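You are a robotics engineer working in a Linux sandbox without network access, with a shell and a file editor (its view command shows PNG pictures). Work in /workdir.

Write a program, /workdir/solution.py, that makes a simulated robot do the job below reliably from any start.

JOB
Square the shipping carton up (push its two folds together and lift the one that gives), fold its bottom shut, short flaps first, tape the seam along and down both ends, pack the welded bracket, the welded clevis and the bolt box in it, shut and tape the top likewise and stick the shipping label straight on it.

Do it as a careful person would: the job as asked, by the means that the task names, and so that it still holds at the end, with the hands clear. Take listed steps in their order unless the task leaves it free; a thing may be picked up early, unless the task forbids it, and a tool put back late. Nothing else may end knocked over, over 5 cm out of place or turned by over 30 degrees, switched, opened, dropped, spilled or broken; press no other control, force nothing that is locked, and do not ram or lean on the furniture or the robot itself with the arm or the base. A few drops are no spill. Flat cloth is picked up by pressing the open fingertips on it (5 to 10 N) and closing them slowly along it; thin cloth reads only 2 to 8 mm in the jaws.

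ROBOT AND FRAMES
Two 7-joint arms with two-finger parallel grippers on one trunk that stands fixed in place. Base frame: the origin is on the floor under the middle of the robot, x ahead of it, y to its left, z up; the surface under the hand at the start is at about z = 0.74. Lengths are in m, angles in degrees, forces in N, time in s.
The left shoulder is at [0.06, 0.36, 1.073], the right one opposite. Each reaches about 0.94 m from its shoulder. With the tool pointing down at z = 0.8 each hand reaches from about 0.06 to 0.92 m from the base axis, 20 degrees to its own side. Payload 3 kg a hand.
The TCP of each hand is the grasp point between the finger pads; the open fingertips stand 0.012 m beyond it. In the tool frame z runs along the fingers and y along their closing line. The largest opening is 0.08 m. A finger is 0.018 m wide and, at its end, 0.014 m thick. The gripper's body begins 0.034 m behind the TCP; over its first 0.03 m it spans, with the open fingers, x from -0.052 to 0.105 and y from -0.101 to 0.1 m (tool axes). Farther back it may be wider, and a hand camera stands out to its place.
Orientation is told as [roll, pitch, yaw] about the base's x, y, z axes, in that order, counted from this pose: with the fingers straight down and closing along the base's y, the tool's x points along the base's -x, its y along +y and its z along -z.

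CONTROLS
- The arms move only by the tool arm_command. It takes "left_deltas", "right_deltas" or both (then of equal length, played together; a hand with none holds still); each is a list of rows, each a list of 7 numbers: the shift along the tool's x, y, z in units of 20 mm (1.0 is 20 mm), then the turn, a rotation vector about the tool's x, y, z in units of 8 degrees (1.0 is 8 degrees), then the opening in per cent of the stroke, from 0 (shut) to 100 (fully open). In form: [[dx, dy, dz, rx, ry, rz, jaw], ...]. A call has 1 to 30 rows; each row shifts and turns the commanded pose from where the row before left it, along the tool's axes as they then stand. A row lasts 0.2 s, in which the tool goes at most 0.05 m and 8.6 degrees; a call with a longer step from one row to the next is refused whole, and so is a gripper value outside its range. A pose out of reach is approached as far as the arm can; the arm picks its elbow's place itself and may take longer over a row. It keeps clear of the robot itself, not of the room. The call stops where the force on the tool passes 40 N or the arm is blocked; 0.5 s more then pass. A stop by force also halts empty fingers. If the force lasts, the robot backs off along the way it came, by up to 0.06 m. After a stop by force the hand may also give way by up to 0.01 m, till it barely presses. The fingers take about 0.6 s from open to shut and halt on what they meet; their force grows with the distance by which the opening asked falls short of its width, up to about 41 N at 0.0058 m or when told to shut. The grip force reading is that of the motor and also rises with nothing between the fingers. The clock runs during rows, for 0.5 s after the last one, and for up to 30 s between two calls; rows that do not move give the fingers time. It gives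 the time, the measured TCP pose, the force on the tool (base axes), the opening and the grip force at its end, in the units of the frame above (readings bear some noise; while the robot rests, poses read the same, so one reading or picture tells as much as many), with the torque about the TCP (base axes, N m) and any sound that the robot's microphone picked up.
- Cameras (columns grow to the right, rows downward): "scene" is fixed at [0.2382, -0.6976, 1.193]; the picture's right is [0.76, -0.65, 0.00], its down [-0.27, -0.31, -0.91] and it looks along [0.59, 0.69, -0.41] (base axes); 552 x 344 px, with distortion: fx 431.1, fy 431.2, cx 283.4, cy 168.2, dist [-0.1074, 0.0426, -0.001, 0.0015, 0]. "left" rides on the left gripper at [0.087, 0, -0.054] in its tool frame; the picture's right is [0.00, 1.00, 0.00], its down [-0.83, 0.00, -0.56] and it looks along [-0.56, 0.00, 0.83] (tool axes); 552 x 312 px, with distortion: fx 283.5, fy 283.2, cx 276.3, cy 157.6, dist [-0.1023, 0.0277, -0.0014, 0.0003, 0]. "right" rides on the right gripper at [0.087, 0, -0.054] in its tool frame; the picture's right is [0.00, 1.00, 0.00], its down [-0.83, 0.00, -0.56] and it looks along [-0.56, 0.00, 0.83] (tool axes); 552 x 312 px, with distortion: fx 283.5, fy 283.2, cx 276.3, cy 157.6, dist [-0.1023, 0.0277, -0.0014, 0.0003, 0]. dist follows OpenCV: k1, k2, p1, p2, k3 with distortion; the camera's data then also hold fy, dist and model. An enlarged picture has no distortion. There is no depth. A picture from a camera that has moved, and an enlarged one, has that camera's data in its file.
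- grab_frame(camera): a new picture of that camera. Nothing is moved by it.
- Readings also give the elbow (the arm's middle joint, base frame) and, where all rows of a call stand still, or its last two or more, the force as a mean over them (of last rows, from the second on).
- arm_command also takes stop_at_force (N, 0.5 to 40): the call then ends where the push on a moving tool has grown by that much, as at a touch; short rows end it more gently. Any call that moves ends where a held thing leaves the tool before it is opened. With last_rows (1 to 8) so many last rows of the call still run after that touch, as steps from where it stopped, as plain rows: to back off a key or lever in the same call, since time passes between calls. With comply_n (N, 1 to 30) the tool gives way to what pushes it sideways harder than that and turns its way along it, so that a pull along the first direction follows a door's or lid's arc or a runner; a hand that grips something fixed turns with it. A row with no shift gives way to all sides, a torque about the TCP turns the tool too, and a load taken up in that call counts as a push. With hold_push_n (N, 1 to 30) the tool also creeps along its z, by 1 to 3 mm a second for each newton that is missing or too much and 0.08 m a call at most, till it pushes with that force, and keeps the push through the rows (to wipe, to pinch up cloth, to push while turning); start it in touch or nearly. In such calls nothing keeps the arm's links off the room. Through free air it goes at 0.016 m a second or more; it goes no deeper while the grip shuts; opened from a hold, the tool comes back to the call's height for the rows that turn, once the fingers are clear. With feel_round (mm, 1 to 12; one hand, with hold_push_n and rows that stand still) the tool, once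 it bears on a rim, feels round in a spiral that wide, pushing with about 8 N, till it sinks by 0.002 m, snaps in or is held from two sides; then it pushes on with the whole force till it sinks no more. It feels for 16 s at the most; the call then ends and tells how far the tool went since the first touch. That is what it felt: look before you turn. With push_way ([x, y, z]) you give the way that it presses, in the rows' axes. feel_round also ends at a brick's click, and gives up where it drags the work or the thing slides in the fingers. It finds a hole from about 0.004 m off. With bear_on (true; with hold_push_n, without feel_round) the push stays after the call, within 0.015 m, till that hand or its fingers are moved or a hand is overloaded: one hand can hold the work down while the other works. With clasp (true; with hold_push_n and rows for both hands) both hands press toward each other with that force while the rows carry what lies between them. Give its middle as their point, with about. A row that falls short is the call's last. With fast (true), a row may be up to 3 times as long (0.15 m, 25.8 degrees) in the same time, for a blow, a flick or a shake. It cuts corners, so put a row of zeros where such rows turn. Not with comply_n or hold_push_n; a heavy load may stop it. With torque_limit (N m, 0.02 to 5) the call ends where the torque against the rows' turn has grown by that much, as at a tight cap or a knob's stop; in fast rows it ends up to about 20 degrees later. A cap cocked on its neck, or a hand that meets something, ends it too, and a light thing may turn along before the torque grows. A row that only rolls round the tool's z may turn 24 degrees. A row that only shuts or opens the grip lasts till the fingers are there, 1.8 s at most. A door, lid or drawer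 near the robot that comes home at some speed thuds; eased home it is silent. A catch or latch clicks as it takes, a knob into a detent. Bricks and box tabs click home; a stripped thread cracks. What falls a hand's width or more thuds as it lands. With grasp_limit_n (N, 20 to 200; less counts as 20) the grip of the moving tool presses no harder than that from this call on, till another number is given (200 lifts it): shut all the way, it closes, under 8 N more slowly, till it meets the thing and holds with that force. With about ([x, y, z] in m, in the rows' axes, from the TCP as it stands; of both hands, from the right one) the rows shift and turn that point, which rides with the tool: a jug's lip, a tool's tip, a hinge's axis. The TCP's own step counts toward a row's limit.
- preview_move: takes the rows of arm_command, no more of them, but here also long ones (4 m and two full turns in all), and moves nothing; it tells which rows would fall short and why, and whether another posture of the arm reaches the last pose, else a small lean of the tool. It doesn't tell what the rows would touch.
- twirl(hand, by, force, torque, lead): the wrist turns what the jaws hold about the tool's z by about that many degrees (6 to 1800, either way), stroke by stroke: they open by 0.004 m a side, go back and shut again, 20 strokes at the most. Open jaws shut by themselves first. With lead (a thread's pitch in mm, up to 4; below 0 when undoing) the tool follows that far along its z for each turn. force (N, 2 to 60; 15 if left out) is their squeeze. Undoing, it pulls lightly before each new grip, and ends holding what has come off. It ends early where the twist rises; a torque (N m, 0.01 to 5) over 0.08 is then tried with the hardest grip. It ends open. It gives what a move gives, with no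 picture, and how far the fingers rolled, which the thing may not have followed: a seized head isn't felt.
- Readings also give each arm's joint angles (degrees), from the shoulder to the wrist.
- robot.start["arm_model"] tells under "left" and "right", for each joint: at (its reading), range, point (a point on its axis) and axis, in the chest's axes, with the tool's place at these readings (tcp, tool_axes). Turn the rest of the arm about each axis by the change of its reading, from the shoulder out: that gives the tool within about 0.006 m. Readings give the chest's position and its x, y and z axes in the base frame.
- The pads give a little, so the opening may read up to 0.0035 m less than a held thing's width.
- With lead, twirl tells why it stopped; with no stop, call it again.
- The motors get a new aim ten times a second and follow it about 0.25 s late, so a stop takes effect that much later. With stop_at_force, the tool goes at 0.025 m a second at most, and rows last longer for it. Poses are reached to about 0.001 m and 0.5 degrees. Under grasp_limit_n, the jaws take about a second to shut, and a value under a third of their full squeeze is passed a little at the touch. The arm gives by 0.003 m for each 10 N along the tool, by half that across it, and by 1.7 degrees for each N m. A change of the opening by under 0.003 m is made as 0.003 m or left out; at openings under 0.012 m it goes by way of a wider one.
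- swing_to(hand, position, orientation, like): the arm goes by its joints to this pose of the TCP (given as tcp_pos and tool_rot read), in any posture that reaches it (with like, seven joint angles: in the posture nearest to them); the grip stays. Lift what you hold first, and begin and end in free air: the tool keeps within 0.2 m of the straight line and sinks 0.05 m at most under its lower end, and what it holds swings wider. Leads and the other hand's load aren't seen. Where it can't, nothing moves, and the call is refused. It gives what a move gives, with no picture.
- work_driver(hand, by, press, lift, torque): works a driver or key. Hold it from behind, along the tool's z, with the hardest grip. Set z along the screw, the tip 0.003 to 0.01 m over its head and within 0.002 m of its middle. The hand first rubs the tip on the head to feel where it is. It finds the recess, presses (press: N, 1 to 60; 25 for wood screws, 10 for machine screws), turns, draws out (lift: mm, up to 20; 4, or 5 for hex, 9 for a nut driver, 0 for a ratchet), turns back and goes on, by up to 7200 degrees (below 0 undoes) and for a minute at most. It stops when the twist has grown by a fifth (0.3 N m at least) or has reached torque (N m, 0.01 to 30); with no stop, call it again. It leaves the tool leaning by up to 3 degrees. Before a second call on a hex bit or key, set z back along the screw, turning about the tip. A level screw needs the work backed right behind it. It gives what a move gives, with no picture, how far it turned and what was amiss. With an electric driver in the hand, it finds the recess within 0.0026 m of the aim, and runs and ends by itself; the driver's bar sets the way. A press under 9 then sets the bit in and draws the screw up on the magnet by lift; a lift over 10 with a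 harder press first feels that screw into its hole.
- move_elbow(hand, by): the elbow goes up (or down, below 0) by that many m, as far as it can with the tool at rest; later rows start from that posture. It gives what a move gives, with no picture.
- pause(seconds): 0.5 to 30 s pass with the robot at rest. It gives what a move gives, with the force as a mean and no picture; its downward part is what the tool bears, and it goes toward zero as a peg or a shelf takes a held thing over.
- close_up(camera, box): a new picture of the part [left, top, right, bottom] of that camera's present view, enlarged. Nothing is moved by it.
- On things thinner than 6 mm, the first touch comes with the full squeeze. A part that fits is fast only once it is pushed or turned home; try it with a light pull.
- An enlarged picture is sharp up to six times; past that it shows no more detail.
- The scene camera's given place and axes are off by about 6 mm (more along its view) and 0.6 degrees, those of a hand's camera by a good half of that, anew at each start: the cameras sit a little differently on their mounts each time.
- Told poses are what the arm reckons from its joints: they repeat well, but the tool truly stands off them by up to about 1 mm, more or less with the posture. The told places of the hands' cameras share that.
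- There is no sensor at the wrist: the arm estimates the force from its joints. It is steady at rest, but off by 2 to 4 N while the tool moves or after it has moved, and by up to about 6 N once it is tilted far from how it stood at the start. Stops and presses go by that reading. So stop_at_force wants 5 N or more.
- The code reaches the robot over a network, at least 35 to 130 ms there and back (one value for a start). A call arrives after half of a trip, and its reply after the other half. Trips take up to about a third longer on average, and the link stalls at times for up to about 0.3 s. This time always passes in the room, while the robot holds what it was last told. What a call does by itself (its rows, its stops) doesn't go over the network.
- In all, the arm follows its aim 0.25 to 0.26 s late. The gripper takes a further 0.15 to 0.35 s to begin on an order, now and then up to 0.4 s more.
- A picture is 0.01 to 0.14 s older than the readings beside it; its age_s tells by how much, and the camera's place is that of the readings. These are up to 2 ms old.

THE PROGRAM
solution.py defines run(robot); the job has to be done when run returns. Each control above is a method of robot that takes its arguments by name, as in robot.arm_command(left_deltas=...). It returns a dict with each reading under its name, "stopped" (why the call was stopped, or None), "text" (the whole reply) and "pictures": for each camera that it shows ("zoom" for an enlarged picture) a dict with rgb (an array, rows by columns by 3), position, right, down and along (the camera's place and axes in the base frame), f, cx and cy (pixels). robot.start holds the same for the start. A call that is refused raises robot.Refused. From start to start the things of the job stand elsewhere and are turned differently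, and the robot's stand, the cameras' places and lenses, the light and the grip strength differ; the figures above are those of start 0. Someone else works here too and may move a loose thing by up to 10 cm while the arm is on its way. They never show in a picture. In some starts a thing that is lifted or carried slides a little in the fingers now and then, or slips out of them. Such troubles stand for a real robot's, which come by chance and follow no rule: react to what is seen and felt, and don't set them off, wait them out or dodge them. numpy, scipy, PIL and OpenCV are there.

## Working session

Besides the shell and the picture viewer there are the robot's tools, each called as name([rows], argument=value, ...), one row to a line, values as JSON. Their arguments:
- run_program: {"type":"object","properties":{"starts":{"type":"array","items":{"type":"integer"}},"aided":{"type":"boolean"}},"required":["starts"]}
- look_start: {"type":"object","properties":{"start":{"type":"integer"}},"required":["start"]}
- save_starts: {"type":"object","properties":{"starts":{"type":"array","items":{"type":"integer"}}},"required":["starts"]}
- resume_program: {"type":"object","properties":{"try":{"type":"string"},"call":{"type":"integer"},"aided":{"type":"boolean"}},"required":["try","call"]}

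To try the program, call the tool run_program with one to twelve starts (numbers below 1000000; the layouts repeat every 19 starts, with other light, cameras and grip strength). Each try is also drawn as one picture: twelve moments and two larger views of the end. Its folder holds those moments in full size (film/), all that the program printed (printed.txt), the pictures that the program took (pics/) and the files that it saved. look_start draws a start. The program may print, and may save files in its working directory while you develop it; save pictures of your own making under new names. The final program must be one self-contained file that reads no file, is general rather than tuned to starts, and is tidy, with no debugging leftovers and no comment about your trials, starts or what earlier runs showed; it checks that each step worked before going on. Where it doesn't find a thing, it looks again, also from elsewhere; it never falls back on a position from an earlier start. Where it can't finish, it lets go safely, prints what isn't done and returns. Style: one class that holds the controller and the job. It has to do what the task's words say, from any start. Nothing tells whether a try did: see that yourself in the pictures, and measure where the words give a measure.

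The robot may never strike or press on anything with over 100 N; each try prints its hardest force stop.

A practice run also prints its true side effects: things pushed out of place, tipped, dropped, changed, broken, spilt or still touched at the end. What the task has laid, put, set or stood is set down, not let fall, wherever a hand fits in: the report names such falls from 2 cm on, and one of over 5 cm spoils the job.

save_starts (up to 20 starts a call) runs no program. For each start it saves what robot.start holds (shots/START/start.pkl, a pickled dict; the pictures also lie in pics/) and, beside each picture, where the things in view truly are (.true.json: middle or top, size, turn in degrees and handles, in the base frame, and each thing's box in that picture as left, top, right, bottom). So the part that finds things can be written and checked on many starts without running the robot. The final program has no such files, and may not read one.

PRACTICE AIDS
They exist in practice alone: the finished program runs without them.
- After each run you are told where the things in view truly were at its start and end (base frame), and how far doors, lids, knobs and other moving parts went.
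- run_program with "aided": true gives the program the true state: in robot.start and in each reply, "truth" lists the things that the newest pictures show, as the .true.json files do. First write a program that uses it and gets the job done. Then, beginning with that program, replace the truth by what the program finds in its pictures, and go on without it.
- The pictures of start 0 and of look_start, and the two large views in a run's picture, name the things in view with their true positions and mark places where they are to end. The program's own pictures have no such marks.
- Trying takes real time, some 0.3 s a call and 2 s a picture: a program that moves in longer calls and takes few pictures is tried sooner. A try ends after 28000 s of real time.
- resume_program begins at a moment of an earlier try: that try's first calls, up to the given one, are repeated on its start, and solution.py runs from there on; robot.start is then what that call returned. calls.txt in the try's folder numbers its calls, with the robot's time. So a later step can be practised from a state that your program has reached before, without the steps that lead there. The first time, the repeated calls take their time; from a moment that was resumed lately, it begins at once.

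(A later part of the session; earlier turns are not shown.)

```bash
cd /workdir; cat src/a_geometry.py src/b_motion.py
```

```text
"""Makes up a shipping carton, packs it, seals it and labels it, with two arms and their hand cameras.

A pose is (position, rotation matrix) of a TCP in the base frame; lengths are in m, angles in degrees.
Things are found by fitting the outline of a few convex solids to a colour in the pictures.
"""
from contextlib import suppress
from itertools import takewhile

import cv2
import numpy as np
from scipy.spatial.transform import Rotation

UP = np.array([0.0, 0.0, 1.0])
SIGN = {"left": 1, "right": -1}
OTHER = {"left": "right", "right": "left"}
SHOULDER = {side: np.array([0.06, 0.36 * sign, 1.073]) for side, sign in SIGN.items()}
TOOL_DOWN = np.diag([-1.0, 1.0, -1.0])
CAMERA_PLACE = np.array([0.087, 0.0, -0.054])
CAMERA_TILT = 34.0
TABLE = 0.74

# The carton: hinge lines, board, and the height of its middle on open flaps and on its shut bottom.
LENGTH, WIDTH, FLAP, BOARD = 0.22, 0.15, 0.075, 0.0035
SHORT_HINGE, LONG_HINGE = 0.047, 0.051
ON_FLAPS, ON_BOTTOM = TABLE + 0.126, TABLE + 0.052

# The tape gun: the middle of its roll and where it is gripped (in its own frame), the lean at which the handle's tail
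# bears on the hand, so that the head can't sag, and the roller and the blade as seen from the grip (toward the tail,
# toward the roll).
GUN_ROLL = np.array([0.0365, 0.0095, 0.029])
GUN_GRIP, GUN_LEAN, HANDLE = np.array([-0.042, -0.017, 0.029]), 19, 0.022
ROLLER, BLADE, ROLLER_RADIUS = np.array([-0.184, -0.0335]), np.array([-0.1735, -0.0085]), 0.012

# The label is three stiff panels long; the feeder's place is that of the label's middle on it.
PANEL, LABEL_HEIGHT = 0.038, 0.075

# The parts: the width that is gripped, and the TCP's height for a deep grip and for one by the very top.
PARTS = {"bracket": (0.006, 0.768, 0.783), "clevis": (0.027, 0.768, 0.784), "bolt box": (0.045, 0.762, 0.777)}

# Where the hand leaves each part in the carton (x, y, the hand's azimuth), and how far the part hangs under the TCP.
CORNERS = {"bracket": (0.046, 0.029, 180, 0.043), "clevis": (0.044, -0.033, 180, 0.044),
           "bolt box": (-0.046, 0, 0, 0.064)}

# Colours as (log red/green, log blue/green) against the table's grey.
TINTS = {"card": (0.17, -0.25), "tape": (0.45, -0.72), "gun": (0.8, 0.0),
         "bracket": (-0.42, 0.52), "clevis": (0.16, -0.95), "bolt box": (-0.42, -0.28)}


def cos(degrees):
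    return np.cos(np.radians(degrees))


def sin(degrees):
    return np.sin(np.radians(degrees))


def way(azimuth):
    return np.array([cos(azimuth), sin(azimuth), 0.0])


def bearing(vector):
    return np.degrees(np.arctan2(vector[1], vector[0]))


def wrap(angle, period=360.0):
    return (angle + period / 2) % period - period / 2


def turn(axis, degrees):
    return Rotation.from_rotvec(axis * np.radians(degrees)).as_matrix()


def axes(x, z):
    return np.column_stack([x, np.cross(z, x), z])


def hand(azimuth, lean=0.0):
    """Fingers down with the camera toward azimuth; the wrist then leans toward the camera's side."""
    return turn(way(azimuth + 90), lean) @ axes(way(azimuth), -UP)


def touch(rotation, point, normal, finger=0, half_opening=0.04):
    """The pose whose fingertips (or the one finger +1 or -1) just meet a face with this outward normal."""
    x, y, _ = np.tanh(8 * rotation.T @ normal)
    tip = [-0.009 * x, finger * (half_opening + 0.007) - abs(finger) * 0.007 * y, 0.012]
    return point - rotation @ tip, rotation


def shifted(pose, vector):
    return pose[0] + vector, pose[1]


def raised(pose, height):
    return shifted(pose, UP * height)


def clasp(centre, azimuth, gap, roll, lean):
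    """Both hands' poses with their fingertips gap to either side of centre, rolled about the line between them."""
    return [touch(turn(way(azimuth), roll) @ hand(azimuth + (0 if sign * lean > 0 else 180), lean),
                  centre + sign * gap * way(azimuth), sign * way(azimuth)) for sign in SIGN.values()]


def on_flap(hinge, outward, angle, radius, gap):
    """A point gap off the outer face of a flap that is turned inward by angle, and that face's normal."""
    normal = outward * cos(angle) + UP * sin(angle)
    return hinge + radius * (UP * cos(angle) - outward * sin(angle)) + normal * (BOARD / 2 + gap), normal


def pinch(hinge, heading, pitch, short):
    """Fingers that close in an upright plane, pitched down, with their tips short of a label's first hinge."""
    along = way(heading) * cos(pitch) - UP * sin(pitch)
    return hinge - (short + 0.012) * along, axes(way(heading + 90), along)


def viewpoint(target, azimuth, tilt, distance):
    """The pose whose camera looks at target from that side, tilted that far from straight above."""
    rotation = hand(azimuth, tilt - CAMERA_TILT)
    return target + distance * (way(azimuth) * sin(tilt) + UP * cos(tilt)) - rotation @ CAMERA_PLACE, rotation


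def block(xs, ys, zs):
    return np.array([(x, y, z) for x in xs for y in ys for z in zs], float)


def disc(x, y, radius, zs):
    return np.array([(x + radius * cos(a), y + radius * sin(a), z) for a in range(0, 360, 20) for z in zs])


def placed(solids, place, height=TABLE):
    """The solids put at place = (x, y, heading, ...)."""
    rotation = turn(UP, place[2])
    return [solid @ rotation.T + [place[0], place[1], height] for solid in solids]


def carton_shape(shear, flaps, lower):
    """Walls and flaps about the carton's middle; flaps (far, left, near, right) and lower are turned inward."""
    end, side = way(0) * LENGTH / 2, way(shear) * WIDTH / 2
    corners = [end - side, end + side, side - end, -end - side, end - side]
    solids = []
    for k, (a, b) in enumerate(zip(corners, corners[1:])):
        length, hinge = np.linalg.norm(b - a), (SHORT_HINGE, LONG_HINGE)[k % 2]
        along = (b - a) / length
        out = np.cross(along, UP)
        solids.append(a + block((0, length), (0, BOARD), (-hinge, hinge)) @ [along, out, UP])
        flap = block((0.003, length - 0.003), (-BOARD / 2, BOARD / 2), (0, FLAP))
        for up, angle in ((UP, flaps[k]), (-UP, lower)):
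            frame = [along, out * cos(angle) + up * sin(angle), up * cos(angle) - out * sin(angle)]
            solids.append(a + up * hinge + out * BOARD / 2 + flap @ frame)
    return solids


def lying_carton(place):
    """The carton on a long wall; place is (x, y, heading, shear), and a shear of 2 degrees is flat."""
    solids = [solid @ turn(way(0), 90).T for solid in carton_shape(place[3], (0, 0, 0, 0), 0)]
    return placed(solids, place, TABLE + BOARD + WIDTH / 2 * sin(place[3]))


def lug(ys):
    crown = [(0.0137 * cos(a), 0.027 + 0.0137 * sin(a)) for a in range(20, 161, 35)]
    return np.array([(x, y, z) for x, z in [(-0.022, 0.0045), (0.022, 0.0045), *crown] for y in ys])


SHAPES = {
    "bracket": [block((-0.04, 0.04), (-0.025, 0.025), (0, 0.006)), block((-0.04, 0.04), (-0.003, 0.003), (0, 0.038))],
    "clevis": [block((-0.033, 0.033), (-0.024, 0.024), (0, 0.0045)), lug((-0.0135, -0.008)), lug((0.008, 0.0135))],
    "bolt box": [block((-0.035, 0.035), (-0.0225, 0.0225), (0, 0.032))],
    "gun": [np.vstack([block((-0.1515, -0.024), (-0.0272, -0.0072), (0.015, 0.0425)),
                       block((-0.1515, -0.024), (-0.0247, -0.0097), (0.0125, 0.045))]),
            disc(0.0365, 0.0095, 0.0363, (0.053, 0.055))],
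    "feeder": [block((-0.0237, 0.084), (-0.0587, 0.0587), (0, 0.0715))],
    "label": [block((-1.5 * PANEL, 1.5 * PANEL), (-PANEL, PANEL), (0, 0.0003))],
}

# Boxes round the things, and round the carton: lying, on its flaps, and on its bottom with the long flaps spread.
BOUNDS = {**SHAPES,
          "feeder": [*SHAPES["feeder"], block((-1.5 * PANEL, 0), (-PANEL, PANEL), (0.07, LABEL_HEIGHT + 0.002))],
          "gun": [SHAPES["gun"][0], disc(0.0365, 0.0095, 0.05, (0, 0.058)),
                  block((0.08, 0.154), (-0.063, -0.01), (0, 0.058))]}
CARTON_BOUNDS = {None: [block((-0.187, 0.187), (-0.127, 0.127), (0, 0.012))],
                 ON_FLAPS: [block((-0.116, 0.116), (-0.081, 0.081), (0, 0.254))],
                 ON_BOTTOM: [block((-0.116, 0.116), (-0.081, 0.081), (0, 0.18)),
                             block((-0.11, 0.11), (-0.153, 0.153), (0, 0.125))]}


def hand_shape(opening):
    """Two fingers, body, camera, the box opposite the camera, and wrist, in the tool frame."""
    half = opening / 2
    fingers = [np.vstack([block((-0.009, 0.009), (s * half, s * (half + 0.014)), [0.012]),
                          block((-0.011, 0.011), (s * half, s * (half + 0.028)), [-0.034])]) for s in (1, -1)]
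    return fingers + [block((-0.022, 0.022), (-0.101, 0.101), (-0.105, -0.034)),
                      block((0.07, 0.105), (-0.014, 0.014), (-0.072, -0.036)),
                      block((-0.052, -0.02), (-0.022, 0.022), (-0.08, -0.042)),
                      disc(0, 0, 0.055, (-0.26, -0.105))]


def hand_points(pose, opening):
    """Points all over the hand at this pose."""
    shares = np.linspace(0, 1, 9)[:, None, None, None]
    points = [(shares * solid[:, None] + (1 - shares) * solid).reshape(-1, 3) for solid in hand_shape(opening)[:5]]
    return np.vstack(points) @ pose[1].T + pose[0]


class Packer:
    """The controller and the job."""

    def __init__(self, robot):
        self.robot = robot
        self.state = robot.start
        self.aim = {side: self.pose(side) for side in SIGN}
        self.jaw = {side: 100.0 for side in SIGN}
        self.mount = {side: np.zeros(6) for side in SIGN}
        self.grey = {}
        self.front_edge, self.left_edge, self.midway = 0.5, 0.62, 0.0
        self.places = {}
        self.level, self.flaps = None, None
        self.carried = None
        self.gun_home, self.gun_slide = None, 0.0
        self.tipped = {}

    # ------------------------------------------------------------------ moving

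    def pose(self, side):
        rotation = Rotation.from_euler("xyz", self.state[side + "_tool_rot"], degrees=True).as_matrix()
        return np.array(self.state[side + "_tcp_pos"]), rotation @ TOOL_DOWN

    def force(self, side):
        return np.array(self.state[side + "_force"])

    def heard(self, sound):
        return sound in str(self.state.get("heard"))

    def move(self, routes, step=0.045, **options):
        """Plays each hand's poses together, in rows of at most step; True if a touch that was asked for ended it."""
        rows = {side: [] for side in routes}
        for poses in zip(*routes.values()):
            legs = {}
            for side, (position, rotation) in zip(routes, poses):
                start, facing = self.aim[side]
                legs[side] = position - start, Rotation.from_matrix(facing.T @ rotation).as_rotvec(), facing
                self.aim[side] = position, rotation
            count = int(np.ceil(max(max(np.linalg.norm(shift) / step, np.linalg.norm(spin) / np.radians(8.4), 0.5)
                                    for shift, spin, _ in legs.values()) - 1e-6))
            for side, (shift, spin, facing) in legs.items():
                for i in range(count):
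                    local = (facing @ Rotation.from_rotvec(spin * i / count).as_matrix()).T @ shift
                    rows[side].append([*(local / count / 0.02).tolist(), *(np.degrees(spin) / count / 8).tolist(),
                                       float(self.jaw[side])])
        for first in range(0, max(map(len, rows.values()), default=0), 30):
            self.state = self.robot.arm_command(**{side + "_deltas": rows[side][first:first + 30] for side in rows},
                                                **options)
            if self.state["stopped"] or "out of reach" in self.state["text"]:
                short = max(np.linalg.norm(self.pose(side)[0] - self.aim[side][0]) for side in routes)
                self.aim.update({side: self.pose(side) for side in (SIGN if self.state["stopped"] else routes)})
                if self.state["stopped"] and "stop_at_force" in options:
                    return True
                if self.state["stopped"] or short > 0.01:
                    raise RuntimeError(self.state["stopped"] or "a pose is out of reach")
        return False

    def go(self, side, *poses, jaw=None, **options):
        if jaw is not None:
            self.jaw[side] = jaw
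        return self.move({side: poses}, **options)

    def go_both(self, *pairs, jaw=None, **options):
        if jaw is not None:
            self.jaw = dict.fromkeys(SIGN, jaw)
        return self.move(dict(zip(SIGN, zip(*pairs))), **options)

    def shift(self, side, vector, **options):
        return self.go(side, shifted(self.aim[side], vector), **options)

    def grip(self, side, jaw):
        self.go(side, self.aim[side], jaw=jaw)
        return self.state[side + "_width"]

    @staticmethod
    def wrist_angle(side, rotation):
        """The camera's azimuth, counted on within the range that this wrist turns through."""
        middle = 180 - 55 * SIGN[side]
        return middle + wrap(bearing(rotation[:, 0]) - middle)

    def reaches(self, side, pose, margin=0.0):
        arm = pose[0] - 0.207 * pose[1][:, 2] - SHOULDER[side]
        twist = self.wrist_angle(side, pose[1]) - bearing(arm) - (180 - 45 * SIGN[side])
        return np.linalg.norm(arm) < 0.785 - margin and abs(twist) < 145 and pose[0][1] * SIGN[side] > margin - 0.3

    def travel(self, goals, height=1.05, **options):
        """Up to a free height, across while the wrist turns the way it can, and on to each goal."""
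        routes = {}
        for side, goal in goals.items():
            start = self.aim[side]
            first, last = (raised(pose, max(0.0, height - pose[0][2])) for pose in (start, goal))
            begin, end = self.wrist_angle(side, start[1]), self.wrist_angle(side, goal[1])
            spin = Rotation.from_matrix(turn(UP, begin - end) @ goal[1] @ start[1].T).as_rotvec()
            across = [(first[0] + (last[0] - first[0]) * t,
                       turn(UP, (end - begin) * t) @ Rotation.from_rotvec(spin * t).as_matrix() @ start[1])
                      for t in (0.5, 1)]
            routes[side] = [first, *across, goal]
        self.move(routes, **options)

    def swivel(self, side):
        """How far the elbow has swung outward; far to either side, the shoulder soon runs into its ends."""
        return self.state[side + "_joint angles"][2]

    def rest(self, *sides):
        """Takes the hands out of the way and their elbows back up; a high arm with a joint at its end swings there."""
        def away(side):
            return np.linalg.norm(spots[side] - self.aim[side][0]) > 0.01

        spots = {side: np.array([0.5, 0.5 * SIGN[side], 1.07]) for side in sides}
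        try:
            self.travel({side: (spots[side], hand(180)) for side in sides if away(side)})
        except RuntimeError:
            if self.state["stopped"] or min(self.aim[side][0][2] for side in sides) < 0.99:
                raise
        for side in sides:
            if away(side) or not -26 < self.swivel(side) < 8:
                posture = [-15.0 * SIGN[side], -12.0, 0.0, 135.0, 0.0, 60.0, -15.0 * SIGN[side]]
                with suppress(self.robot.Refused):
                    self.state = self.robot.swing_to(hand=side, position=spots[side].tolist(), orientation=[0.0] * 3,
                                                     like=posture)
                self.aim[side] = self.pose(side)

    def press(self, side, pose, force):
        """Sinks from a pose that is in touch till the hand presses down with about this force; gives the depth."""
        depth = 0.0
        for _ in range(3):
            missing = force - self.force(side)[2]
            if abs(missing) < 2:
                break
            depth = np.clip(depth + missing / 2800, -0.012, 0.014)
            self.go(side, raised(pose, -depth), step=0.003)
        return depth

    def set_down(self, pose):
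        """Lowers the carried thing onto the work top and draws the hand up from it."""
        side = self.carried[0]
        self.go(side, raised(pose, 0.012), step=0.02)
        self.go(side, raised(pose, -0.001), stop_at_force=8)
        self.carried = None
        self.grip(side, min(100, (self.state[side + "_width"] + 0.026) / 0.0008))
        self.shift(side, UP * 0.1)

    def let_go(self):
        """Puts back what is still carried, opens the hands a little and draws them up from whatever they touch."""
        self.state = self.robot.pause(seconds=0.8)
        self.aim = {side: self.pose(side) for side in SIGN}
        if self.carried:
            side, name, grasp = self.carried
            if self.state[side + "_width"] > 0.002:
                with suppress(RuntimeError):
                    self.shift(side, [0, -0.15, 0.02] if name == "gun" else UP * max(0.03, 0.96 - self.aim[side][0][2]),
                               step=0.02)
                with suppress(RuntimeError):
                    if name == "gun":
                        self.go(side, self.beside_carton())
                    self.travel({side: raised(grasp, 0.05)}, 0.0 if name == "gun" else 0.96, step=0.03)
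                    self.set_down(grasp)
            if self.carried:
                self.places[name], self.carried = np.array([*self.pose(side)[0][:2], self.places[name][2]]), None
        for side in SIGN:
            with suppress(RuntimeError):
                self.grip(side, min(100, self.state[side + "_width"] / 0.0008 + 25))
        for side in SIGN:
            with suppress(RuntimeError):
                self.shift(side, -0.02 * self.aim[side][1][:, 2], step=0.01)
                self.shift(side, UP * max(0.0, 1.03 - self.aim[side][0][2]), step=0.03)
        for side in (*SIGN, *SIGN):
            with suppress(RuntimeError):
                self.rest(side)

    def repeat(self, action, done, tries=4):
        """Does the action till done() finds that it has worked."""
        reason = "it has no effect"
        for _ in range(tries):
            try:
                action()
            except (RuntimeError, self.robot.Refused) as trouble:
                reason = str(trouble)
                self.let_go()
            if done():
                return
        raise RuntimeError(reason)

    def view_pose(self, side, target, azimuth, tilt, distance):
        """A viewpoint on target; where it is too far for the arm, a more slanting one from nearer the shoulder."""
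        target = np.array([*target, TABLE][:3])
        toward = azimuth + wrap(bearing(SHOULDER[side] - target) - azimuth)
        for share in np.arange(0, 1.01, 0.05):
            pose = viewpoint(target, azimuth + (toward - azimuth) * share, tilt + 35 * share, distance + 0.15 * share)
            if self.reaches(side, pose, 0.01):
                break
        return pose

    def look(self, height=1.05, **wishes):
        """Views for each hand's (target, azimuth, tilt, distance)."""
        self.rest(*[side for side in wishes if self.swivel(side) < -45])
        self.travel({side: self.view_pose(side, *wish) for side, wish in wishes.items()}, height)
        self.aim.update({side: self.pose(side) for side in wishes
                         if np.linalg.norm(self.pose(side)[0] - self.aim[side][0]) > 0.0025})
        return [self.shoot(side) for side in wishes]
```

```bash
cd /workdir; cat dev/exp.py; sed -n '/DROP/,$p' runs/117_start316/log.txt | cut -c1-200 | grep -v "^#" | head -60; echo; sed -n '/DROP/,$p' runs/117_start312/log.txt | cut -c1-200 | grep -v "^#" | head -60
```

```text
def exp(j, px, cfg):
    def watch(name):
        f = getattr(j, name)
        def wrapped(*a, **k):
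            r = f(*a, **k)
            show = lambda v: None if v is None else np.round(v, 4)
            if name in ('find_lying', 'find_standing'):
                log('  >>', name, a, show(j.places['carton']), show(r) if name == 'find_standing' else '', 'match %.2f' % j.last_match)
                t = px.truth.get('shipping carton')
                if t: log('     truth', t['centre'], t['yaw'], t.get('tilt'), {k[16:].replace(' flap', ''): v['now'] for k, v in px.truth.items() if 'now' in v and 'carton' in k})
            elif name == 'search': j.last_match = r[1]
            elif name in ('taped', 'packed'): log('  >>', name, a, r)
            elif name == 'spot':
                t = px.truth.get(NAMES[a[1]]); log('  >> spot', a[1], show(r), 'match %.2f' % j.last_match, 'truth', t and (t['centre'], t['yaw'], t.get('tilt')))
            return r
        setattr(j, name, wrapped)
    for name in ('find_lying', 'find_standing', 'search', 'spot', 'taped', 'packed'): watch(name)
    lg = j.let_go
    def let_go(): log('  !! LET GO', traceback.format_exc()[-400:]); lg()
    j.let_go = let_go
    def T(tag, *names, cam='scene', pic=False, at=None, size=.3):
        r = px.r.grab_frame(camera=cam); px.n += 1; tr = {t['name']: t for t in r.get('truth', [])}; t = tr.get('shipping carton')
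        log('  T', tag, t and (t['centre'], t['yaw'], t.get('tilt')), {k[16:].replace(' flap', ''): v['now'] for k, v in tr.items() if 'now' in v and any(n in k for n in names)}, [(k, v['centre'], v.get('yaw'), v.get('tilt')) for k, v in tr.items() if 'now' not in v and 'centre' in v and any(n in k for n in names)], 'L', j.state['left_force'], 'R', j.state['right_force'])
        p = r['pictures'][cam]
        if at is not None:
            v = np.column_stack([p['right'], p['down'], p['along']]).T @ (at - p['position']); x = v[:2] / v[2]; x = x * (1 - .1 * x @ x); u, w = p['f'] * x[0] + p['cx'], p['f'] * x[1] + p['cy']; hw = p['f'] * size / v[2] / 2; H = p['rgb'].shape[0]; hh = hw * H / 552
            p = px.r.close_up(camera=cam, box=[int(max(0, u - hw)), int(max(0, w - hh)), int(min(552, u + hw)), int(min(H, w + hh))])['pictures']['zoom']; px.n += 1
        if pic or at is not None: cv2.imwrite(f'v_{tag}.png', p['rgb'][..., ::-1])
    j.T = T
    if cfg.get('drop'):
        real = j.draw_tape
        def dropping():
            j.draw_tape = real
            rng = np.random.default_rng(int(abs(px.start['left_tcp_pos'][1] + px.start['right_tcp_pos'][2]) * 1e5) + cfg['drop'])
            route = j.gun_route() + [j.gun_pose(0.14, -0.046, 5)]
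            k = rng.uniform(*cfg.get('range', (6.5, 9.9))); i = int(k); t = k - i
            mid = (route[i][0] * (1 - t) + route[i + 1][0] * t, route[i][1])
            log('  DROP at', round(k, 2))
            j.go('right', *route[:i + 1], mid)
            j.go('right', mid, mid, jaw=100)
            j.places['gun'], j.carried = np.array([*j.pose('right')[0][:2], j.places['gun'][2]]), None
            j.go('right', mid, mid, mid, mid)
            raise RuntimeError('dropped on purpose')
        j.draw_tape = dropping
        rep = j.repeat
        j.repeat = lambda a, d, tries=4: rep(a, d, 3 if tries == 6 else tries)
    if cfg.get('code'):
        j.aim = {s: j.pose(s) if np.linalg.norm(j.pose(s)[0] - j.aim[s][0]) > .012 else j.aim[s] for s in SIGN}
        exec(open(cfg['code']).read(), {**globals(), 'j': j, 'self': j, 'px': px, 'T': T}); return
    steps = j.steps()
    for i in range(cfg.get('first', 0), cfg.get('last', 99) + 1):
        if i >= len(steps): break
        pickle.dump({'n': px.n, 'vars': {k: v for k, v in j.__dict__.items() if k not in ('robot', 'state') and not callable(v)}}, open(f'state{i}.pkl', 'wb'))
        log(f'==== step {i} {steps[i][0]} after call {px.n}', {k: np.round(v, 3).tolist() for k, v in j.places.items()}, j.front_edge, j.left_edge)
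        steps[i][1]()
    pickle.dump({'n': px.n, 'vars': {k: v for k, v in j.__dict__.items() if k not in ('robot', 'state') and not callable(v)}}, open(f'state{i+1}.pkl', 'wb'))
    log('==== end after call', px.n)
    j.rest('left', 'right')
  DROP at 4.83
  !! LET GO  ~~~~^^^^^^^^^^^^^^^^^^^^^^^^^^^^^^
  File "solution.py", line 263, in go
    return self.move({side: poses}, **options)
           ~~~~~~~~~^^^^^^^^^^^^^^^^^^^^^^^^^^
  File "solution.py", line 257, in move
    raise RuntimeError(self.state["stopped"] or "a pose is out of reach")
RuntimeError: stopped in row 9 (right hand): the held thing left the tool; the commanded pose is now the measured one

  >> find_standing ((90, 90), (90, 35)) [  0.6549  -0.2759 -10.8815  86.9699] [77.8729 53.8238 84.3774 60.9609] match 0.79
     truth [0.636, -0.351, 0.866] -11.0 90 {'back bottom': 52.7, 'front bottom': 52.7, 'left bottom': 88.7, 'right bottom': 88.7, 'back wall': 92.3, 'right wall': 87.7, 'left wall': 87.7, 'back top': 
  >> taped () False
  >> spot gun [  0.6672  -0.5593 -18.1893] match 0.27 truth ([0.675, -0.543, 0.767], -18.0, 175)
  >> spot gun [  0.674   -0.5606 -16.2018] match 0.17 truth ([0.675, -0.543, 0.767], -18.0, 175)
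  >> spot gun [ 0.744  -0.5955  8.5602] match 0.24 truth ([0.738, -0.577, 0.767], 8.0, 176)
  >> spot gun [ 0.6908 -0.5465  8.1177] match 1.00 truth ([0.69, -0.547, 0.769], 9.0, 0)
  >> spot gun [ 0.6904 -0.5466  8.0414] match 0.98 truth ([0.69, -0.547, 0.769], 9.0, 0)
  !! LET GO sh) for side, wish in wishes.items()}, height)
    ~~~~~~~~~~~^^^^^^^^^^^^^^^^^^^^^^^^^^^^^^^^^^^^^^^^^^^^^^^^^^^^^^^^^^^^^^^^^^^^^^^^^^^^^^
  File "solution.py", line 300, in travel
    self.move(routes, **options)
    ~~~~~~~~~^^^^^^^^^^^^^^^^^^^
  File "solution.py", line 257, in move
    raise RuntimeError(self.state["stopped"] or "a pose is out of reach")
RuntimeError: a pose is out of reach

  >> find_standing ((90, 90), (90, 35)) [  0.6546  -0.276  -10.8171  87.5428] [90.     54.0323 89.8553 53.2905] match 0.87
     truth [0.636, -0.351, 0.866] -11.0 90 {'back bottom': 52.7, 'front bottom': 52.7, 'right bottom': 88.7, 'left bottom': 88.7, 'back wall': 92.3, 'right wall': 87.7, 'left wall': 87.7, 'back top': 
  >> taped () False
  >> spot gun [ 0.7967 -0.6047  9.9804] match 1.00 truth ([0.795, -0.606, 0.769], 10.0, 0)
  >> find_standing ((87, 35), (90, 90)) [  0.6548  -0.2751 -10.8264  87.3689] [86.7185 53.7191 86.1023 53.1579] match 0.85
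     truth [0.636, -0.351, 0.866] -11.0 90 {'back bottom': 52.7, 'front bottom': 52.7, 'right bottom': 88.7, 'left bottom': 88.7, 'back wall': 92.3, 'right wall': 87.7, 'left wall': 87.7, 'back top': 
  >> find_standing ((87, 35), (90, 90)) [ 0.6704 -0.2695 -8.6207 86.9443] [87.     53.5003 85.845  52.7723] match 0.82
     truth [0.655, -0.345, 0.866] -8.0 90 {'back bottom': 52.6, 'front bottom': 52.5, 'left bottom': 88.8, 'right bottom': 88.8, 'back wall': 92.6, 'left wall': 87.4, 'right wall': 87.4, 'back top': 1
  >> find_standing ((90, 90),) [ 0.6624 -0.2778 -5.0836 87.9635] [90.     98.7831 93.217  91.9623] match 0.77
     truth [0.652, -0.356, 0.866] -5.0 90 {'left bottom': 89.8, 'back bottom': 90.1, 'front bottom': 90.1, 'left wall': 87.4, 'back wall': 92.6, 'right bottom': 89.8, 'left top': 0.0, 'back top': -1.1
  >> spot gun [ 0.7953 -0.6057  9.8722] match 0.72 truth ([0.795, -0.606, 0.769], 10.0, 0)
  >> find_standing ((90, 90), (90, 35)) [ 0.6662 -0.2776 -4.8508 87.1224] [85.1673 83.6968 86.6641 85.3814] match 0.88
     truth [0.656, -0.354, 0.866] -5.0 90 {'back bottom': 90.2, 'front bottom': 90.0, 'left bottom': 89.9, 'right bottom': 89.9, 'back wall': 92.6, 'left wall': 87.4, 'right wall': 87.4, 'back top': 0
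  >> taped () False
Traceback (most recent call last):
  File "solution.py", line 1630, in run
    try: exp(job, px, cfg)
         ~~~^^^^^^^^^^^^^^
  File "solution.py", line 1687, in exp
    steps[i][1]()
    ~~~~~~~~~~~^^
  File "solution.py", line 1381, in tape
    self.repeat(self.tape_once, self.taped, 6)
    ~~~~~~~~~~~^^^^^^^^^^^^^^^^^^^^^^^^^^^^^^^
  File "solution.py", line 1678, in <lambda>
    j.repeat = lambda a, d, tries=4: rep(a, d, 3 if tries == 6 else tries)
                                     ~~~^^^^^^^^^^^^^^^^^^^^^^^^^^^^^^^^^^
  File "solution.py", line 384, in repeat
    raise RuntimeError(reason)
RuntimeError: a pose is out of reach


  DROP at 7.51
  !! LET GO Traceback (most recent call last):
  File "solution.py", line 378, in repeat
    action()
    ~~~~~~^^
  File "solution.py", line 1376, in tape_once
    self.draw_tape()
    ~~~~~~~~~~~~~~^^
  File "solution.py", line 1675, in dropping
    raise RuntimeError('dropped on purpose')
RuntimeError: dropped on purpose

  >> find_standing ((90, 90), (90, 35)) [  0.6586  -0.189  -11.39    87.7337] [83.8416 85.3109 89.5401 95.1573] match 0.73
     truth [0.641, -0.264, 0.866] -11.0 90 {'back bottom': 52.9, 'front bottom': 52.9, 'right bottom': 88.7, 'left bottom': 88.7, 'back wall': 92.3, 'right wall': 87.7, 'left wall': 87.7, 'front top':
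  >> taped () False
  >> spot gun [  0.7116  -0.3253 162.8911] match 0.71 truth ([0.689, -0.332, 0.827], 168.0, 90)
  >> spot gun [  0.7109  -0.3269 161.9228] match 0.69 truth ([0.689, -0.332, 0.827], 168.0, 90)
  >> spot gun [   0.7977   -0.3364 -191.7008] match 0.39 truth ([0.794, -0.35, 0.789], 170.0, 90)
  >> spot gun [   0.7949   -0.3363 -192.074 ] match 0.31 truth ([0.794, -0.35, 0.789], 170.0, 90)
  >> spot gun [  0.7782  -0.3885 171.0827] match 0.23 truth ([0.774, -0.413, 0.767], 173.0, 176)
  >> spot gun [ 0.76   -0.5186 72.3688] match 0.22 truth ([0.739, -0.513, 0.767], 73.0, 176)
  >> spot gun None match 0.30 truth ([0.739, -0.513, 0.767], 73.0, 176)
  >> spot gun [ 0.7621 -0.5199 71.2746] match 0.24 truth ([0.739, -0.513, 0.767], 73.0, 176)
  >> spot gun None match 0.28 truth ([0.739, -0.513, 0.767], 73.0, 176)
  >> spot gun [ 0.7618 -0.5195 71.379 ] match 0.25 truth ([0.739, -0.513, 0.767], 73.0, 176)
  !! LET GO  else tries)
                                     ~~~^^^^^^^^^^^^^^^^^^^^^^^^^^^^^^^^^^
  File "solution.py", line 382, in repeat
    if done():
       ~~~~^^
  File "solution.py", line 1243, in restored
    self.find("gun", "right")
    ~~~~~~~~~^^^^^^^^^^^^^^^^
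  File "solution.py", line 675, in find
    raise RuntimeError(f"the {name} can't be made out")
RuntimeError: the gun can't be made out

  >> find_standing ((90, 90), (90, 35)) [  0.6586  -0.1888 -11.2619  87.8669] [90.6276 53.9904 90.1093 54.3318] match 0.85
     truth [0.641, -0.264, 0.866] -11.0 90 {'back bottom': 52.9, 'front bottom': 52.9, 'left bottom': 88.7, 'right bottom': 88.7, 'back wall': 92.3, 'left wall': 87.7, 'right wall': 87.7, 'back top': 
  >> taped () False
  >> spot gun None match 0.28 truth ([0.739, -0.513, 0.767], 73.0, 176)
  >> spot gun [ 0.762  -0.5196 71.3792] match 0.25 truth ([0.739, -0.513, 0.767], 73.0, 176)
  >> spot gun None match 0.28 truth ([0.739, -0.513, 0.767], 73.0, 176)
  >> spot gun [ 0.7623 -0.5197 71.2468] match 0.25 truth ([0.739, -0.513, 0.767], 73.0, 176)
  >> spot gun None match 0.28 truth ([0.739, -0.513, 0.767], 73.0, 176)
  >> spot gun [ 0.7623 -0.5197 71.2483] match 0.24 truth ([0.739, -0.513, 0.767], 73.0, 176)
  !! LET GO ~~~^^
  File "solution.py", line 1246, in restore_gun
    if self.gun_home is not None and not restored():
                                         ~~~~~~~~^^
  File "solution.py", line 1243, in restored
    self.find("gun", "right")
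    ~~~~~~~~~^^^^^^^^^^^^^^^^
  File "solution.py", line 675, in find
    raise RuntimeError(f"the {name} can't be made out")
RuntimeError: the gun can't be made out

  >> find_standing ((90, 90), (90, 35)) [  0.6586  -0.1886 -11.1196  87.8274] [90.7966 53.8053 90.0579 53.2744] match 0.86
     truth [0.641, -0.264, 0.866] -11.0 90 {'front bottom': 52.9, 'back bottom': 52.9, 'right bottom': 88.7, 'left bottom': 88.7, 'back wall': 92.3, 'right wall': 87.7, 'left wall': 87.7, 'front top':
  >> taped () False
```

```bash
cd /workdir; cat src/c_vision.py src/d_find.py
```

```text
    # ------------------------------------------------------------------ seeing

    def shoot(self, side):
        """A new picture of that hand's camera: undistorted, as tint and light, with the hands masked out."""
        picture = self.robot.grab_frame(camera=side)["pictures"][side]
        lens = np.array([[picture["f"], 0, picture["cx"]],
                         [0, picture.get("fy", picture["f"]), picture["cy"]], [0, 0, 1]])
        rgb = cv2.undistort(np.asarray(picture["rgb"], np.float32), lens, np.array(picture.get("dist", [0.0] * 5)))
        rgb = cv2.GaussianBlur(rgb, (0, 0), 0.8) + 4
        light = rgb[..., 1]
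        tint = np.log(rgb[..., ::2] / light[..., None])
        if side not in self.grey:
            table = (light > np.median(light)) & (np.abs(tint - [0.03, -0.07]).max(axis=2) < 0.16)
            self.grey[side] = np.median(tint[table], axis=0), np.median(light[table])
        view = {"side": side, "lens": lens, "origin": np.array(picture["position"]),
                "axes": np.column_stack([picture["right"], picture["down"], picture["along"]]),
                "tint": tint - self.grey[side][0], "light": light / self.grey[side][1]}
        hands = []
        for each in SIGN:
            position, rotation = self.pose(each)
            solids = hand_shape(self.state[each + "_width"])[:2 if each == side else None]
            hands += [solid @ rotation.T + position for solid in solids]
        view["open"] = cv2.dilate(self.paint(view, hands), np.ones((13, 13))) == 0
        return view

    def camera(self, view, mount=None):
        """The true place and axes of a view's camera; mount is its shift and turn on the hand."""
        mount = self.mount[view["side"]] if mount is None else mount
        return view["origin"] + view["axes"] @ mount[:3], view["axes"] @ Rotation.from_rotvec(mount[3:]).as_matrix()

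    def project(self, view, points, mount=None):
        origin, frame = self.camera(view, mount)
        local = (points - origin) @ frame @ view["lens"].T
        return local[..., :2] / np.maximum(local[..., 2:], 0.02)

    def ground(self, view, pixel, height):
        """The point at that height which shows in this pixel."""
        origin, frame = self.camera(view)
        ray = frame @ np.linalg.solve(view["lens"], [pixel[0], pixel[1], 1.0])
        return origin + ray * (height - origin[2]) / min(ray[2], -1e-3)

    def paint(self, view, solids):
        """The pixels that the solids cover."""
        canvas = np.zeros(view["light"].shape, np.uint8)
        origin, frame = self.camera(view)
        for solid in solids:
            if ((solid - origin) @ frame[:, 2]).min() > 0.005:
                hull = cv2.convexHull((self.project(view, solid) * 8).astype(np.int32))
                cv2.fillConvexPoly(canvas, hull, 1, shift=3)
        return canvas

    def sample(self, view, image, points):
        """The image's values at these points of the room; nan where they are out of sight."""
        pixels = self.project(view, points).astype(np.float32).reshape(-1, points.shape[-2], 2)
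        image = np.where(view["open"], image, np.nan).astype(np.float32)
        return cv2.remap(image, pixels, None, cv2.INTER_LINEAR, borderValue=np.nan).reshape(points.shape[:-1])

    def colour(self, view, name):
        """How much each pixel looks like the named thing, from 0 to 1."""
        if name not in view:
            tint, light = view["tint"], view["light"]
            if name == "feeder":
                share = (0.9 - light) / 0.5 * (np.abs(cv2.blur(tint, (3, 3)) - [-0.08, 0.19]).max(axis=2) < 0.14)
            elif name == "label":
                share = cv2.morphologyEx((light - 0.3) / 0.6 * (tint[..., 1] > -0.1), cv2.MORPH_CLOSE, np.ones((5, 5)))
            else:
                r, b = TINTS[name]
                size = np.hypot(r, b)
                along, aside = tint @ [r / size, b / size], tint @ [b / size, -r / size]
                share = along / size * (np.abs(aside) < 0.08 + 0.25 * along)
            share = np.clip(share, 0, 1).astype(np.float32)
            if name not in ("card", "tape", "label"):
                inside = np.zeros(share.shape, np.uint8)
                for outline in self.blobs(share * view["open"]):
                    cv2.fillPoly(inside, [cv2.convexHull(outline) if name in ("bolt box", "feeder") else outline], 1)
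                share = np.maximum(share, cv2.erode(inside, np.ones((5, 5))))
            view[name] = share
        return view[name]

    @staticmethod
    def blobs(share):
        outlines = cv2.findContours((share > 0.5).astype(np.uint8), cv2.RETR_EXTERNAL, cv2.CHAIN_APPROX_SIMPLE)[0]
        return sorted((o for o in outlines if cv2.contourArea(o) > 80), key=cv2.contourArea, reverse=True)

    def cover(self, views, name, solids):
        """Pixels of the solids that show the colour, less those that don't."""
        return sum(((2 * self.colour(view, name) - 1) * view["open"])[self.paint(view, solids) > 0].sum()
                   for view in views)

    @staticmethod
    def silhouette(pixels, sizes):
        """Points along the outer outline of projected solids, as weights on their corners, with outward normals."""
        hulls = []
        for start, size in zip(np.cumsum([0] + sizes), sizes):
            first = start + cv2.convexHull(pixels[start:start + size].astype(np.float32), returnPoints=False).ravel()
            second = np.roll(first, -1)
            step = pixels[second] - pixels[first]
            length = np.linalg.norm(step, axis=1) + 1e-9
            normal = step[:, ::-1] * [1, -1] / length[:, None]
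            hulls.append((first, second, length, normal))
        first, second, length, normal = (np.concatenate(part) for part in zip(*hulls))
        counts = np.minimum(np.round(length / 4), 150).astype(int)
        edge = np.repeat(np.arange(len(first)), counts)
        share = (np.arange(len(edge)) - np.repeat(np.cumsum(counts) - counts, counts) + 0.5) / counts[edge]
        weights = np.zeros((len(edge), len(pixels)))
        weights[np.arange(len(edge)), first[edge]] = 1 - share
        weights[np.arange(len(edge)), second[edge]] = share
        beyond = weights @ pixels + 0.4 * normal[edge]
        outer = np.ones(len(edge), bool)
        for corners, _, _, normals in hulls:
            outer &= (beyond @ normals.T - (pixels[corners] * normals).sum(axis=1)).max(axis=1) > 0
        return weights[outer], normal[edge][outer]

    def edges(self, view, name, points, normals, reach):
        """For each outline point: is it in sight, how far out the colour ends, and how clear that edge is."""
        offsets = np.arange(-reach - 3, reach + 4)
        grid = (points[:, None] + normals[:, None] * offsets[:, None]).astype(np.float32)
        profile = cv2.remap(self.colour(view, name), grid, None, cv2.INTER_LINEAR)
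        free = cv2.remap(view["open"].astype(np.float32), grid, None, cv2.INTER_NEAREST)
        windows = np.lib.stride_tricks.sliding_window_view(profile, 7, axis=1)
        fall = windows @ [0.2, 0.4, 0.4, 0, -0.4, -0.4, -0.2] * free[:, :-6] * free[:, 6:]
        best = (fall * np.exp(-0.5 * (offsets[3:-3] / reach) ** 2)).argmax(axis=1)
        rows = np.arange(len(points))
        window = windows[rows, best]
        high, low = window[:, :3].max(axis=1), window[:, 4:].min(axis=1)
        fine = np.clip((window[:, 1:6] - low[:, None]) / (high - low + 1e-3)[:, None], 0, 1).sum(axis=1) - 2.5
        return free[:, reach] * free[:, reach + 6] > 0, best - reach + fine, fall[rows, best]

    def fit(self, views, name, model, guess, spread, calibrate=False):
        """The model's values that lay its outline on the colour's edges, and the share of the outline that matches."""
        count = len(guess)
        if calibrate:
            guess, spread = [*guess, *np.zeros(12)], [*spread, *np.tile([0.004] * 3 + [0.006] * 3, 2)]
        guess, spread = np.array(guess, float), np.array(spread, float)
        values, match = guess.copy(), 0.0
        for reach in (20, 12, 8, 5, 3, 3):
            trials = values + np.vstack([0 * spread, np.diag(spread) * 0.01])
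            shapes = [model(trial[:count]) for trial in trials]
            matrix, target, seen, hits = [np.eye(len(values))], [(guess - values) / spread], 0, 0
            for view in views:
                at = count + 6 * (view["side"] == "right")
                pixels = np.array([self.project(view, np.vstack(shape), trial[at:at + 6] if calibrate else None)
                                   for shape, trial in zip(shapes, trials)])
                weights, normals = self.silhouette(pixels[0], [len(solid) for solid in shapes[0]])
                if not len(weights):
                    continue
                visible, miss, clear = self.edges(view, name, weights @ pixels[0], normals, reach)
                good = visible & (clear > 0.35)
                trust = 0.4 * good / np.sqrt(1 + (3 * miss / reach) ** 2)
                slopes = ((weights @ (pixels[1:] - pixels[0])) * normals).sum(axis=2).T / 0.01
                matrix.append(slopes * trust[:, None])
                target.append(miss * trust)
                seen, hits = seen + visible.sum(), hits + (good & (np.abs(miss) < 2)).sum()
            values = values + spread * np.linalg.lstsq(np.vstack(matrix), np.concatenate(target), rcond=None)[0]
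            match = hits / max(seen, 25)
        return values, match

    def search(self, views, name, model, guesses, spread, keep=3):
        """Fits the few guesses that cover the colour best; gives the best fit."""
        guesses = sorted(guesses, key=lambda guess: -self.cover(views, name, model(guess)))[:keep]
        fits = [self.fit(views, name, model, guess, spread) for guess in guesses]
        return max(fits, key=lambda found: found[1] * max(self.cover(views, name, model(found[0])), 1),
                   default=(None, 0.0))

    def spots(self, views, name, height, farthest=1.0):
        """Where the colour's larger blobs lie on the work top."""
        found = []
        for view in views:
            for outline in self.blobs(self.colour(view, name) * view["open"])[:6]:
                moments = cv2.moments(outline)
                point = self.ground(view, (moments["m10"] / moments["m00"], moments["m01"] / moments["m00"]), height)
                if 0.45 < point[0] < farthest and -0.9 < point[1] < self.left_edge + 0.02:
                    found.append(point)
        return found

    def spot(self, views, name):
        """The place (x, y, heading) of a part, the gun or the feeder in these views, or None."""
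        middle = {"gun": (0.035, 0.009, 0.056), "feeder": (0.03, 0, 0.05)}.get(name, (0, 0, 0.018))
        headings = {"gun": range(-180, 180, 10), "feeder": range(-40, 41, 20)}.get(name, range(0, 180, 15))
        guesses = [(*(point - turn(UP, heading) @ middle)[:2], heading)
                   for point in self.spots(views, name, TABLE + middle[2]) for heading in headings]
        place, match = self.search(views, name, lambda p: placed(SHAPES[name], p), guesses, (0.03, 0.03, 20))
        self.tipped.pop(name, None)
        if name in PARTS and name in self.places and match < 0.68:
            return self.spot_tipped(views, name)
        if name == "gun" and self.gun_home is not None:
            if match < 0.6 or self.cover(views, name, placed(SHAPES[name][1:], place)) < 0:
                return self.spot_fallen_gun(views)
        return place if match > 0.5 else None

    def spot_tipped(self, views, name):
        """The middle and the long way of a part that shows whole near its last place but doesn't stand upright."""
        for view in views:
            for outline in self.blobs(self.colour(view, name) * view["open"])[:3]:
                points = np.float32([self.ground(view, pixel, TABLE + 0.02)[:2] for pixel in outline[:, 0]])
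                middle, size, heading = cv2.minAreaRect(points)
                if 0.04 < max(size) < 0.13 and min(size) > 0.02 and np.hypot(*(middle - self.places[name][:2])) < 0.25:
                    self.tipped[name] = "fallen over"
                    return np.array([*middle, heading + 90 * (size[0] < size[1])])
        return None

    def spot_fallen_gun(self, views):
        """The place of a gun that lies upturned or stands on edge, told as if it lay hub up with its roll there."""
        def model(values):
            x, y, heading, pitch, roll = values
            solids = [SHAPES["gun"][0], disc(*GUN_ROLL[:2], 0.051, (0.006, 0.054))]
            if roll > 135:  # The side plate hides the rest.
                solids = [np.minimum(solids[0], [-0.052, 1, 1]), np.clip(solids[1], [-1, 0.022, 0], [1, 1, 0.012])]
            rotation = turn(UP, heading) @ turn(way(-90), pitch) @ turn(way(0), roll)
            return placed([(solid - GUN_ROLL) @ rotation.T for solid in solids], (x, y, 0),
                          TABLE + 0.027 * (1 + abs(sin(roll))))

        def guesses(lie):
            handles = {heading: model((0, 0, heading, *lie))[0].mean(axis=0) for heading in range(-180, 180, 10)}
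            return [(*(point - handle)[:2], heading, *lie)
                    for point in self.spots(views, "gun", handles[0][2], 1.15) if point[1] < 0
                    for heading, handle in handles.items()]

        for view in views:
            view["gun or tape"] = np.maximum(self.colour(view, "gun"), self.colour(view, "tape"))
        fits = [self.search(views, "gun or tape", model, guesses(lie), (0.03, 0.03, 20, 3, 0.01))
                for lie in ((0, 180), (7, 90), (21, -90), (-5, -90), (-50, -90))]
        fits = [(values, match) for values, match in fits if match > 0.3
                and min(self.cover(views, name, [solid])
                        for name, solid in zip(("gun", "gun or tape"), model(values))) > 50]
        if not fits:
            return None
        values = max(fits, key=lambda found: found[1] * self.cover(views, "gun or tape", model(found[0])))[0]
        self.tipped["gun"] = "upturned" if values[4] > 135 else "on edge"
        return np.array([*(values[:2] - (turn(UP, values[2]) @ GUN_ROLL)[:2]), values[2]])

    def spot_flat(self, views):
        """The place of the flat carton in these views, or None."""
        guesses = [(point[0], point[1] + shift, heading, 2.0) for point in self.spots(views, "card", TABLE + 0.01)
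                   for heading in range(-135, -44, 10) for shift in (-0.04, 0, 0.04)]
        place, match = self.search(views, "card", lying_carton, guesses, (0.05, 0.05, 15, 0.05))
        return place if match > 0.55 else None

    def table_edge(self, views, inward, offsets, stretch):
        """The offset of the innermost straight line, beside the given stretch, where a bright top begins."""
        lines = offsets[:, None, None] * inward + stretch[:, None] * np.abs(np.cross(UP, inward)) + UP * TABLE
        steps = np.hstack([np.log(self.sample(view, view["light"], lines + inward * 0.007)
                                  / self.sample(view, view["light"], lines - inward * 0.007)) for view in views])
        rise = np.clip(np.nan_to_num(steps), -0.25, 0.25).sum(axis=1) / (np.isfinite(steps).sum(axis=1) + 10)
        rise = np.convolve(rise, np.hanning(9), "same")
        return offsets[(rise > 0.7 * rise.max()) & (rise >= np.roll(rise, 1))][-1]

    # ------------------------------------------------------------------ finding

    def scan(self):
        """Views of the whole work top, a pair at a time."""
        for left, right, azimuth in ((0.12, -0.4, 180), (-0.02, -0.62, 160), (0.3, -0.15, 200), (0.12, -0.4, 130)):
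            yield self.look(left=((0.72, left), azimuth, 22, 0.45), right=((0.72, right), 360 - azimuth, 22, 0.45))

    def find(self, name, side):
        """Looks for a thing where it was last seen, and then everywhere; notes its place."""
        if name != "gun":
            self.rest(OTHER[side])
        for _ in range(3):
            if name in self.places:
                x, y, heading = self.places[name]
                wish = {"gun": ((x - 0.02, y, TABLE + 0.03), 260 + wrap(heading, 180), 20,
                                0.26 if self.gun_home is None else 0.42),
                        "feeder": ((x, y, TABLE + 0.07), 180 + heading, 35, 0.25)}.get(name, ((x, y), 180, 20, 0.28))
                place = self.spot(self.look(**{side: wish}), name)
                if place is not None:
                    self.places[name] = place
                    if np.hypot(place[0] - x, place[1] - y) < 0.03:
                        return place
                    continue
            self.places[name] = self.find_anywhere(name, lambda views: self.spot(views, name))
        raise RuntimeError(f"the {name} can't be made out")

    def find_anywhere(self, name, spot):
        for views in self.scan():
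            place = spot(views)
            if place is not None:
                return place
        raise RuntimeError(f"the {name} isn't to be seen")

    def view_lying(self):
        x, y = self.places["carton"][:2]
        return self.look(left=((x, y + 0.13), 90, 35, 0.4), right=((x, y - 0.08), 290, 30, 0.38))

    def find_lying(self):
        """Notes the place and the shear of the carton while it lies on a long wall."""
        for _ in range(2):
            views = self.view_lying()
            x, y, heading, _ = self.places["carton"]
            guesses = [(x + dx, y + dy, heading, shear) for dx in (-0.06, 0, 0.06) for dy in (-0.06, 0, 0.06)
                       for shear in (2, 25, 50, 80)]
            place, match = self.search(views, "card", lying_carton, [self.places["carton"], *guesses],
                                       (0.04, 0.04, 10, 15))
            if match > 0.6:
                self.places["carton"] = place
                return place
            self.places["carton"] = self.find_anywhere("carton", self.spot_flat)
        raise RuntimeError("the lying carton can't be made out")

    def standing_carton(self, values):
        """The upright carton; values are x, y, heading, shear and the upper flaps' angles (far, left, near, right)."""
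        return placed(carton_shape(values[3], values[4:], 0 if self.level == ON_FLAPS else 90), values, self.level)

    def view_standing(self, slant, sides):
        return self.look(**{side: (self.at(0, 0, -0.03), 190 - 90 * SIGN[side] + slant, 45, 0.4) for side in sides})

    def find_standing(self, *stands, sides=SIGN):
        """Notes the upright carton's place and gives its flaps' angles; stands are likely (short, long) angles."""
        x, y, heading = self.places["carton"][:3]
        views = []
        for slant, reach in ((0, 1), (35, 1), (-35, 3)):
            views += self.view_standing(slant, sides)
            steps = range(-reach, reach + 1)
            guesses = [(x + 0.05 * east, y + 0.05 * north, heading + 20 * turned, 90, *stand, *stand)
                       for stand in stands for east in steps for north in steps for turned in steps]
            values, match = self.search(views, "card", self.standing_carton, guesses,
                                        (0.03, 0.03, 10, 4, 15, 15, 15, 15))
            if match > 0.65 and len(views) > 1:
                self.places["carton"], self.flaps = values[:4], values[4:]
                return self.flaps
        raise RuntimeError("the upright carton can't be made out")

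    def at(self, x, y, h=0.0):
        """The point x along the upright carton, y to its left and h over its long hinges."""
        east, north, heading = self.places["carton"][:3]
        return np.array([east, north, self.level + LONG_HINGE + h]) + way(heading) * x + way(heading + 90) * y

    @property
    def heading(self):
        return self.places["carton"][2]

    def survey(self):
        """Finds the work top's edges and all things, and learns from the flat carton how the cameras sit."""
        views = next(self.scan())
        self.front_edge = self.table_edge(views, way(0), np.arange(0.44, 0.62, 0.002), np.arange(-0.5, 0.25, 0.01))
        self.left_edge = -self.table_edge(views, way(-90), np.arange(-0.58, -0.15, 0.002), np.arange(0.58, 0.86, 0.01))
        flat = self.spot_flat(views)
        self.places["carton"] = self.find_anywhere("carton", self.spot_flat) if flat is None else flat
        views += self.view_lying()
        values, match = self.fit(views, "card", lying_carton, self.places["carton"], (0.03, 0.03, 5, 0.05),
                                 calibrate=True)
        if match > 0.6:
            self.places["carton"], self.mount["left"], self.mount["right"] = values[:4], values[4:10], values[10:]
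        for name in ("gun", "feeder", *PARTS):
            place = self.spot(views, name)
            if place is None:
                self.find(name, "right" if name == "gun" else "left")
            else:
                self.places[name] = place
        gun, feeder = (np.vstack(placed(BOUNDS[name], self.places[name]))[:, 1] for name in ("gun", "feeder"))
        self.midway = (gun.max() + feeder.min()) / 2
```

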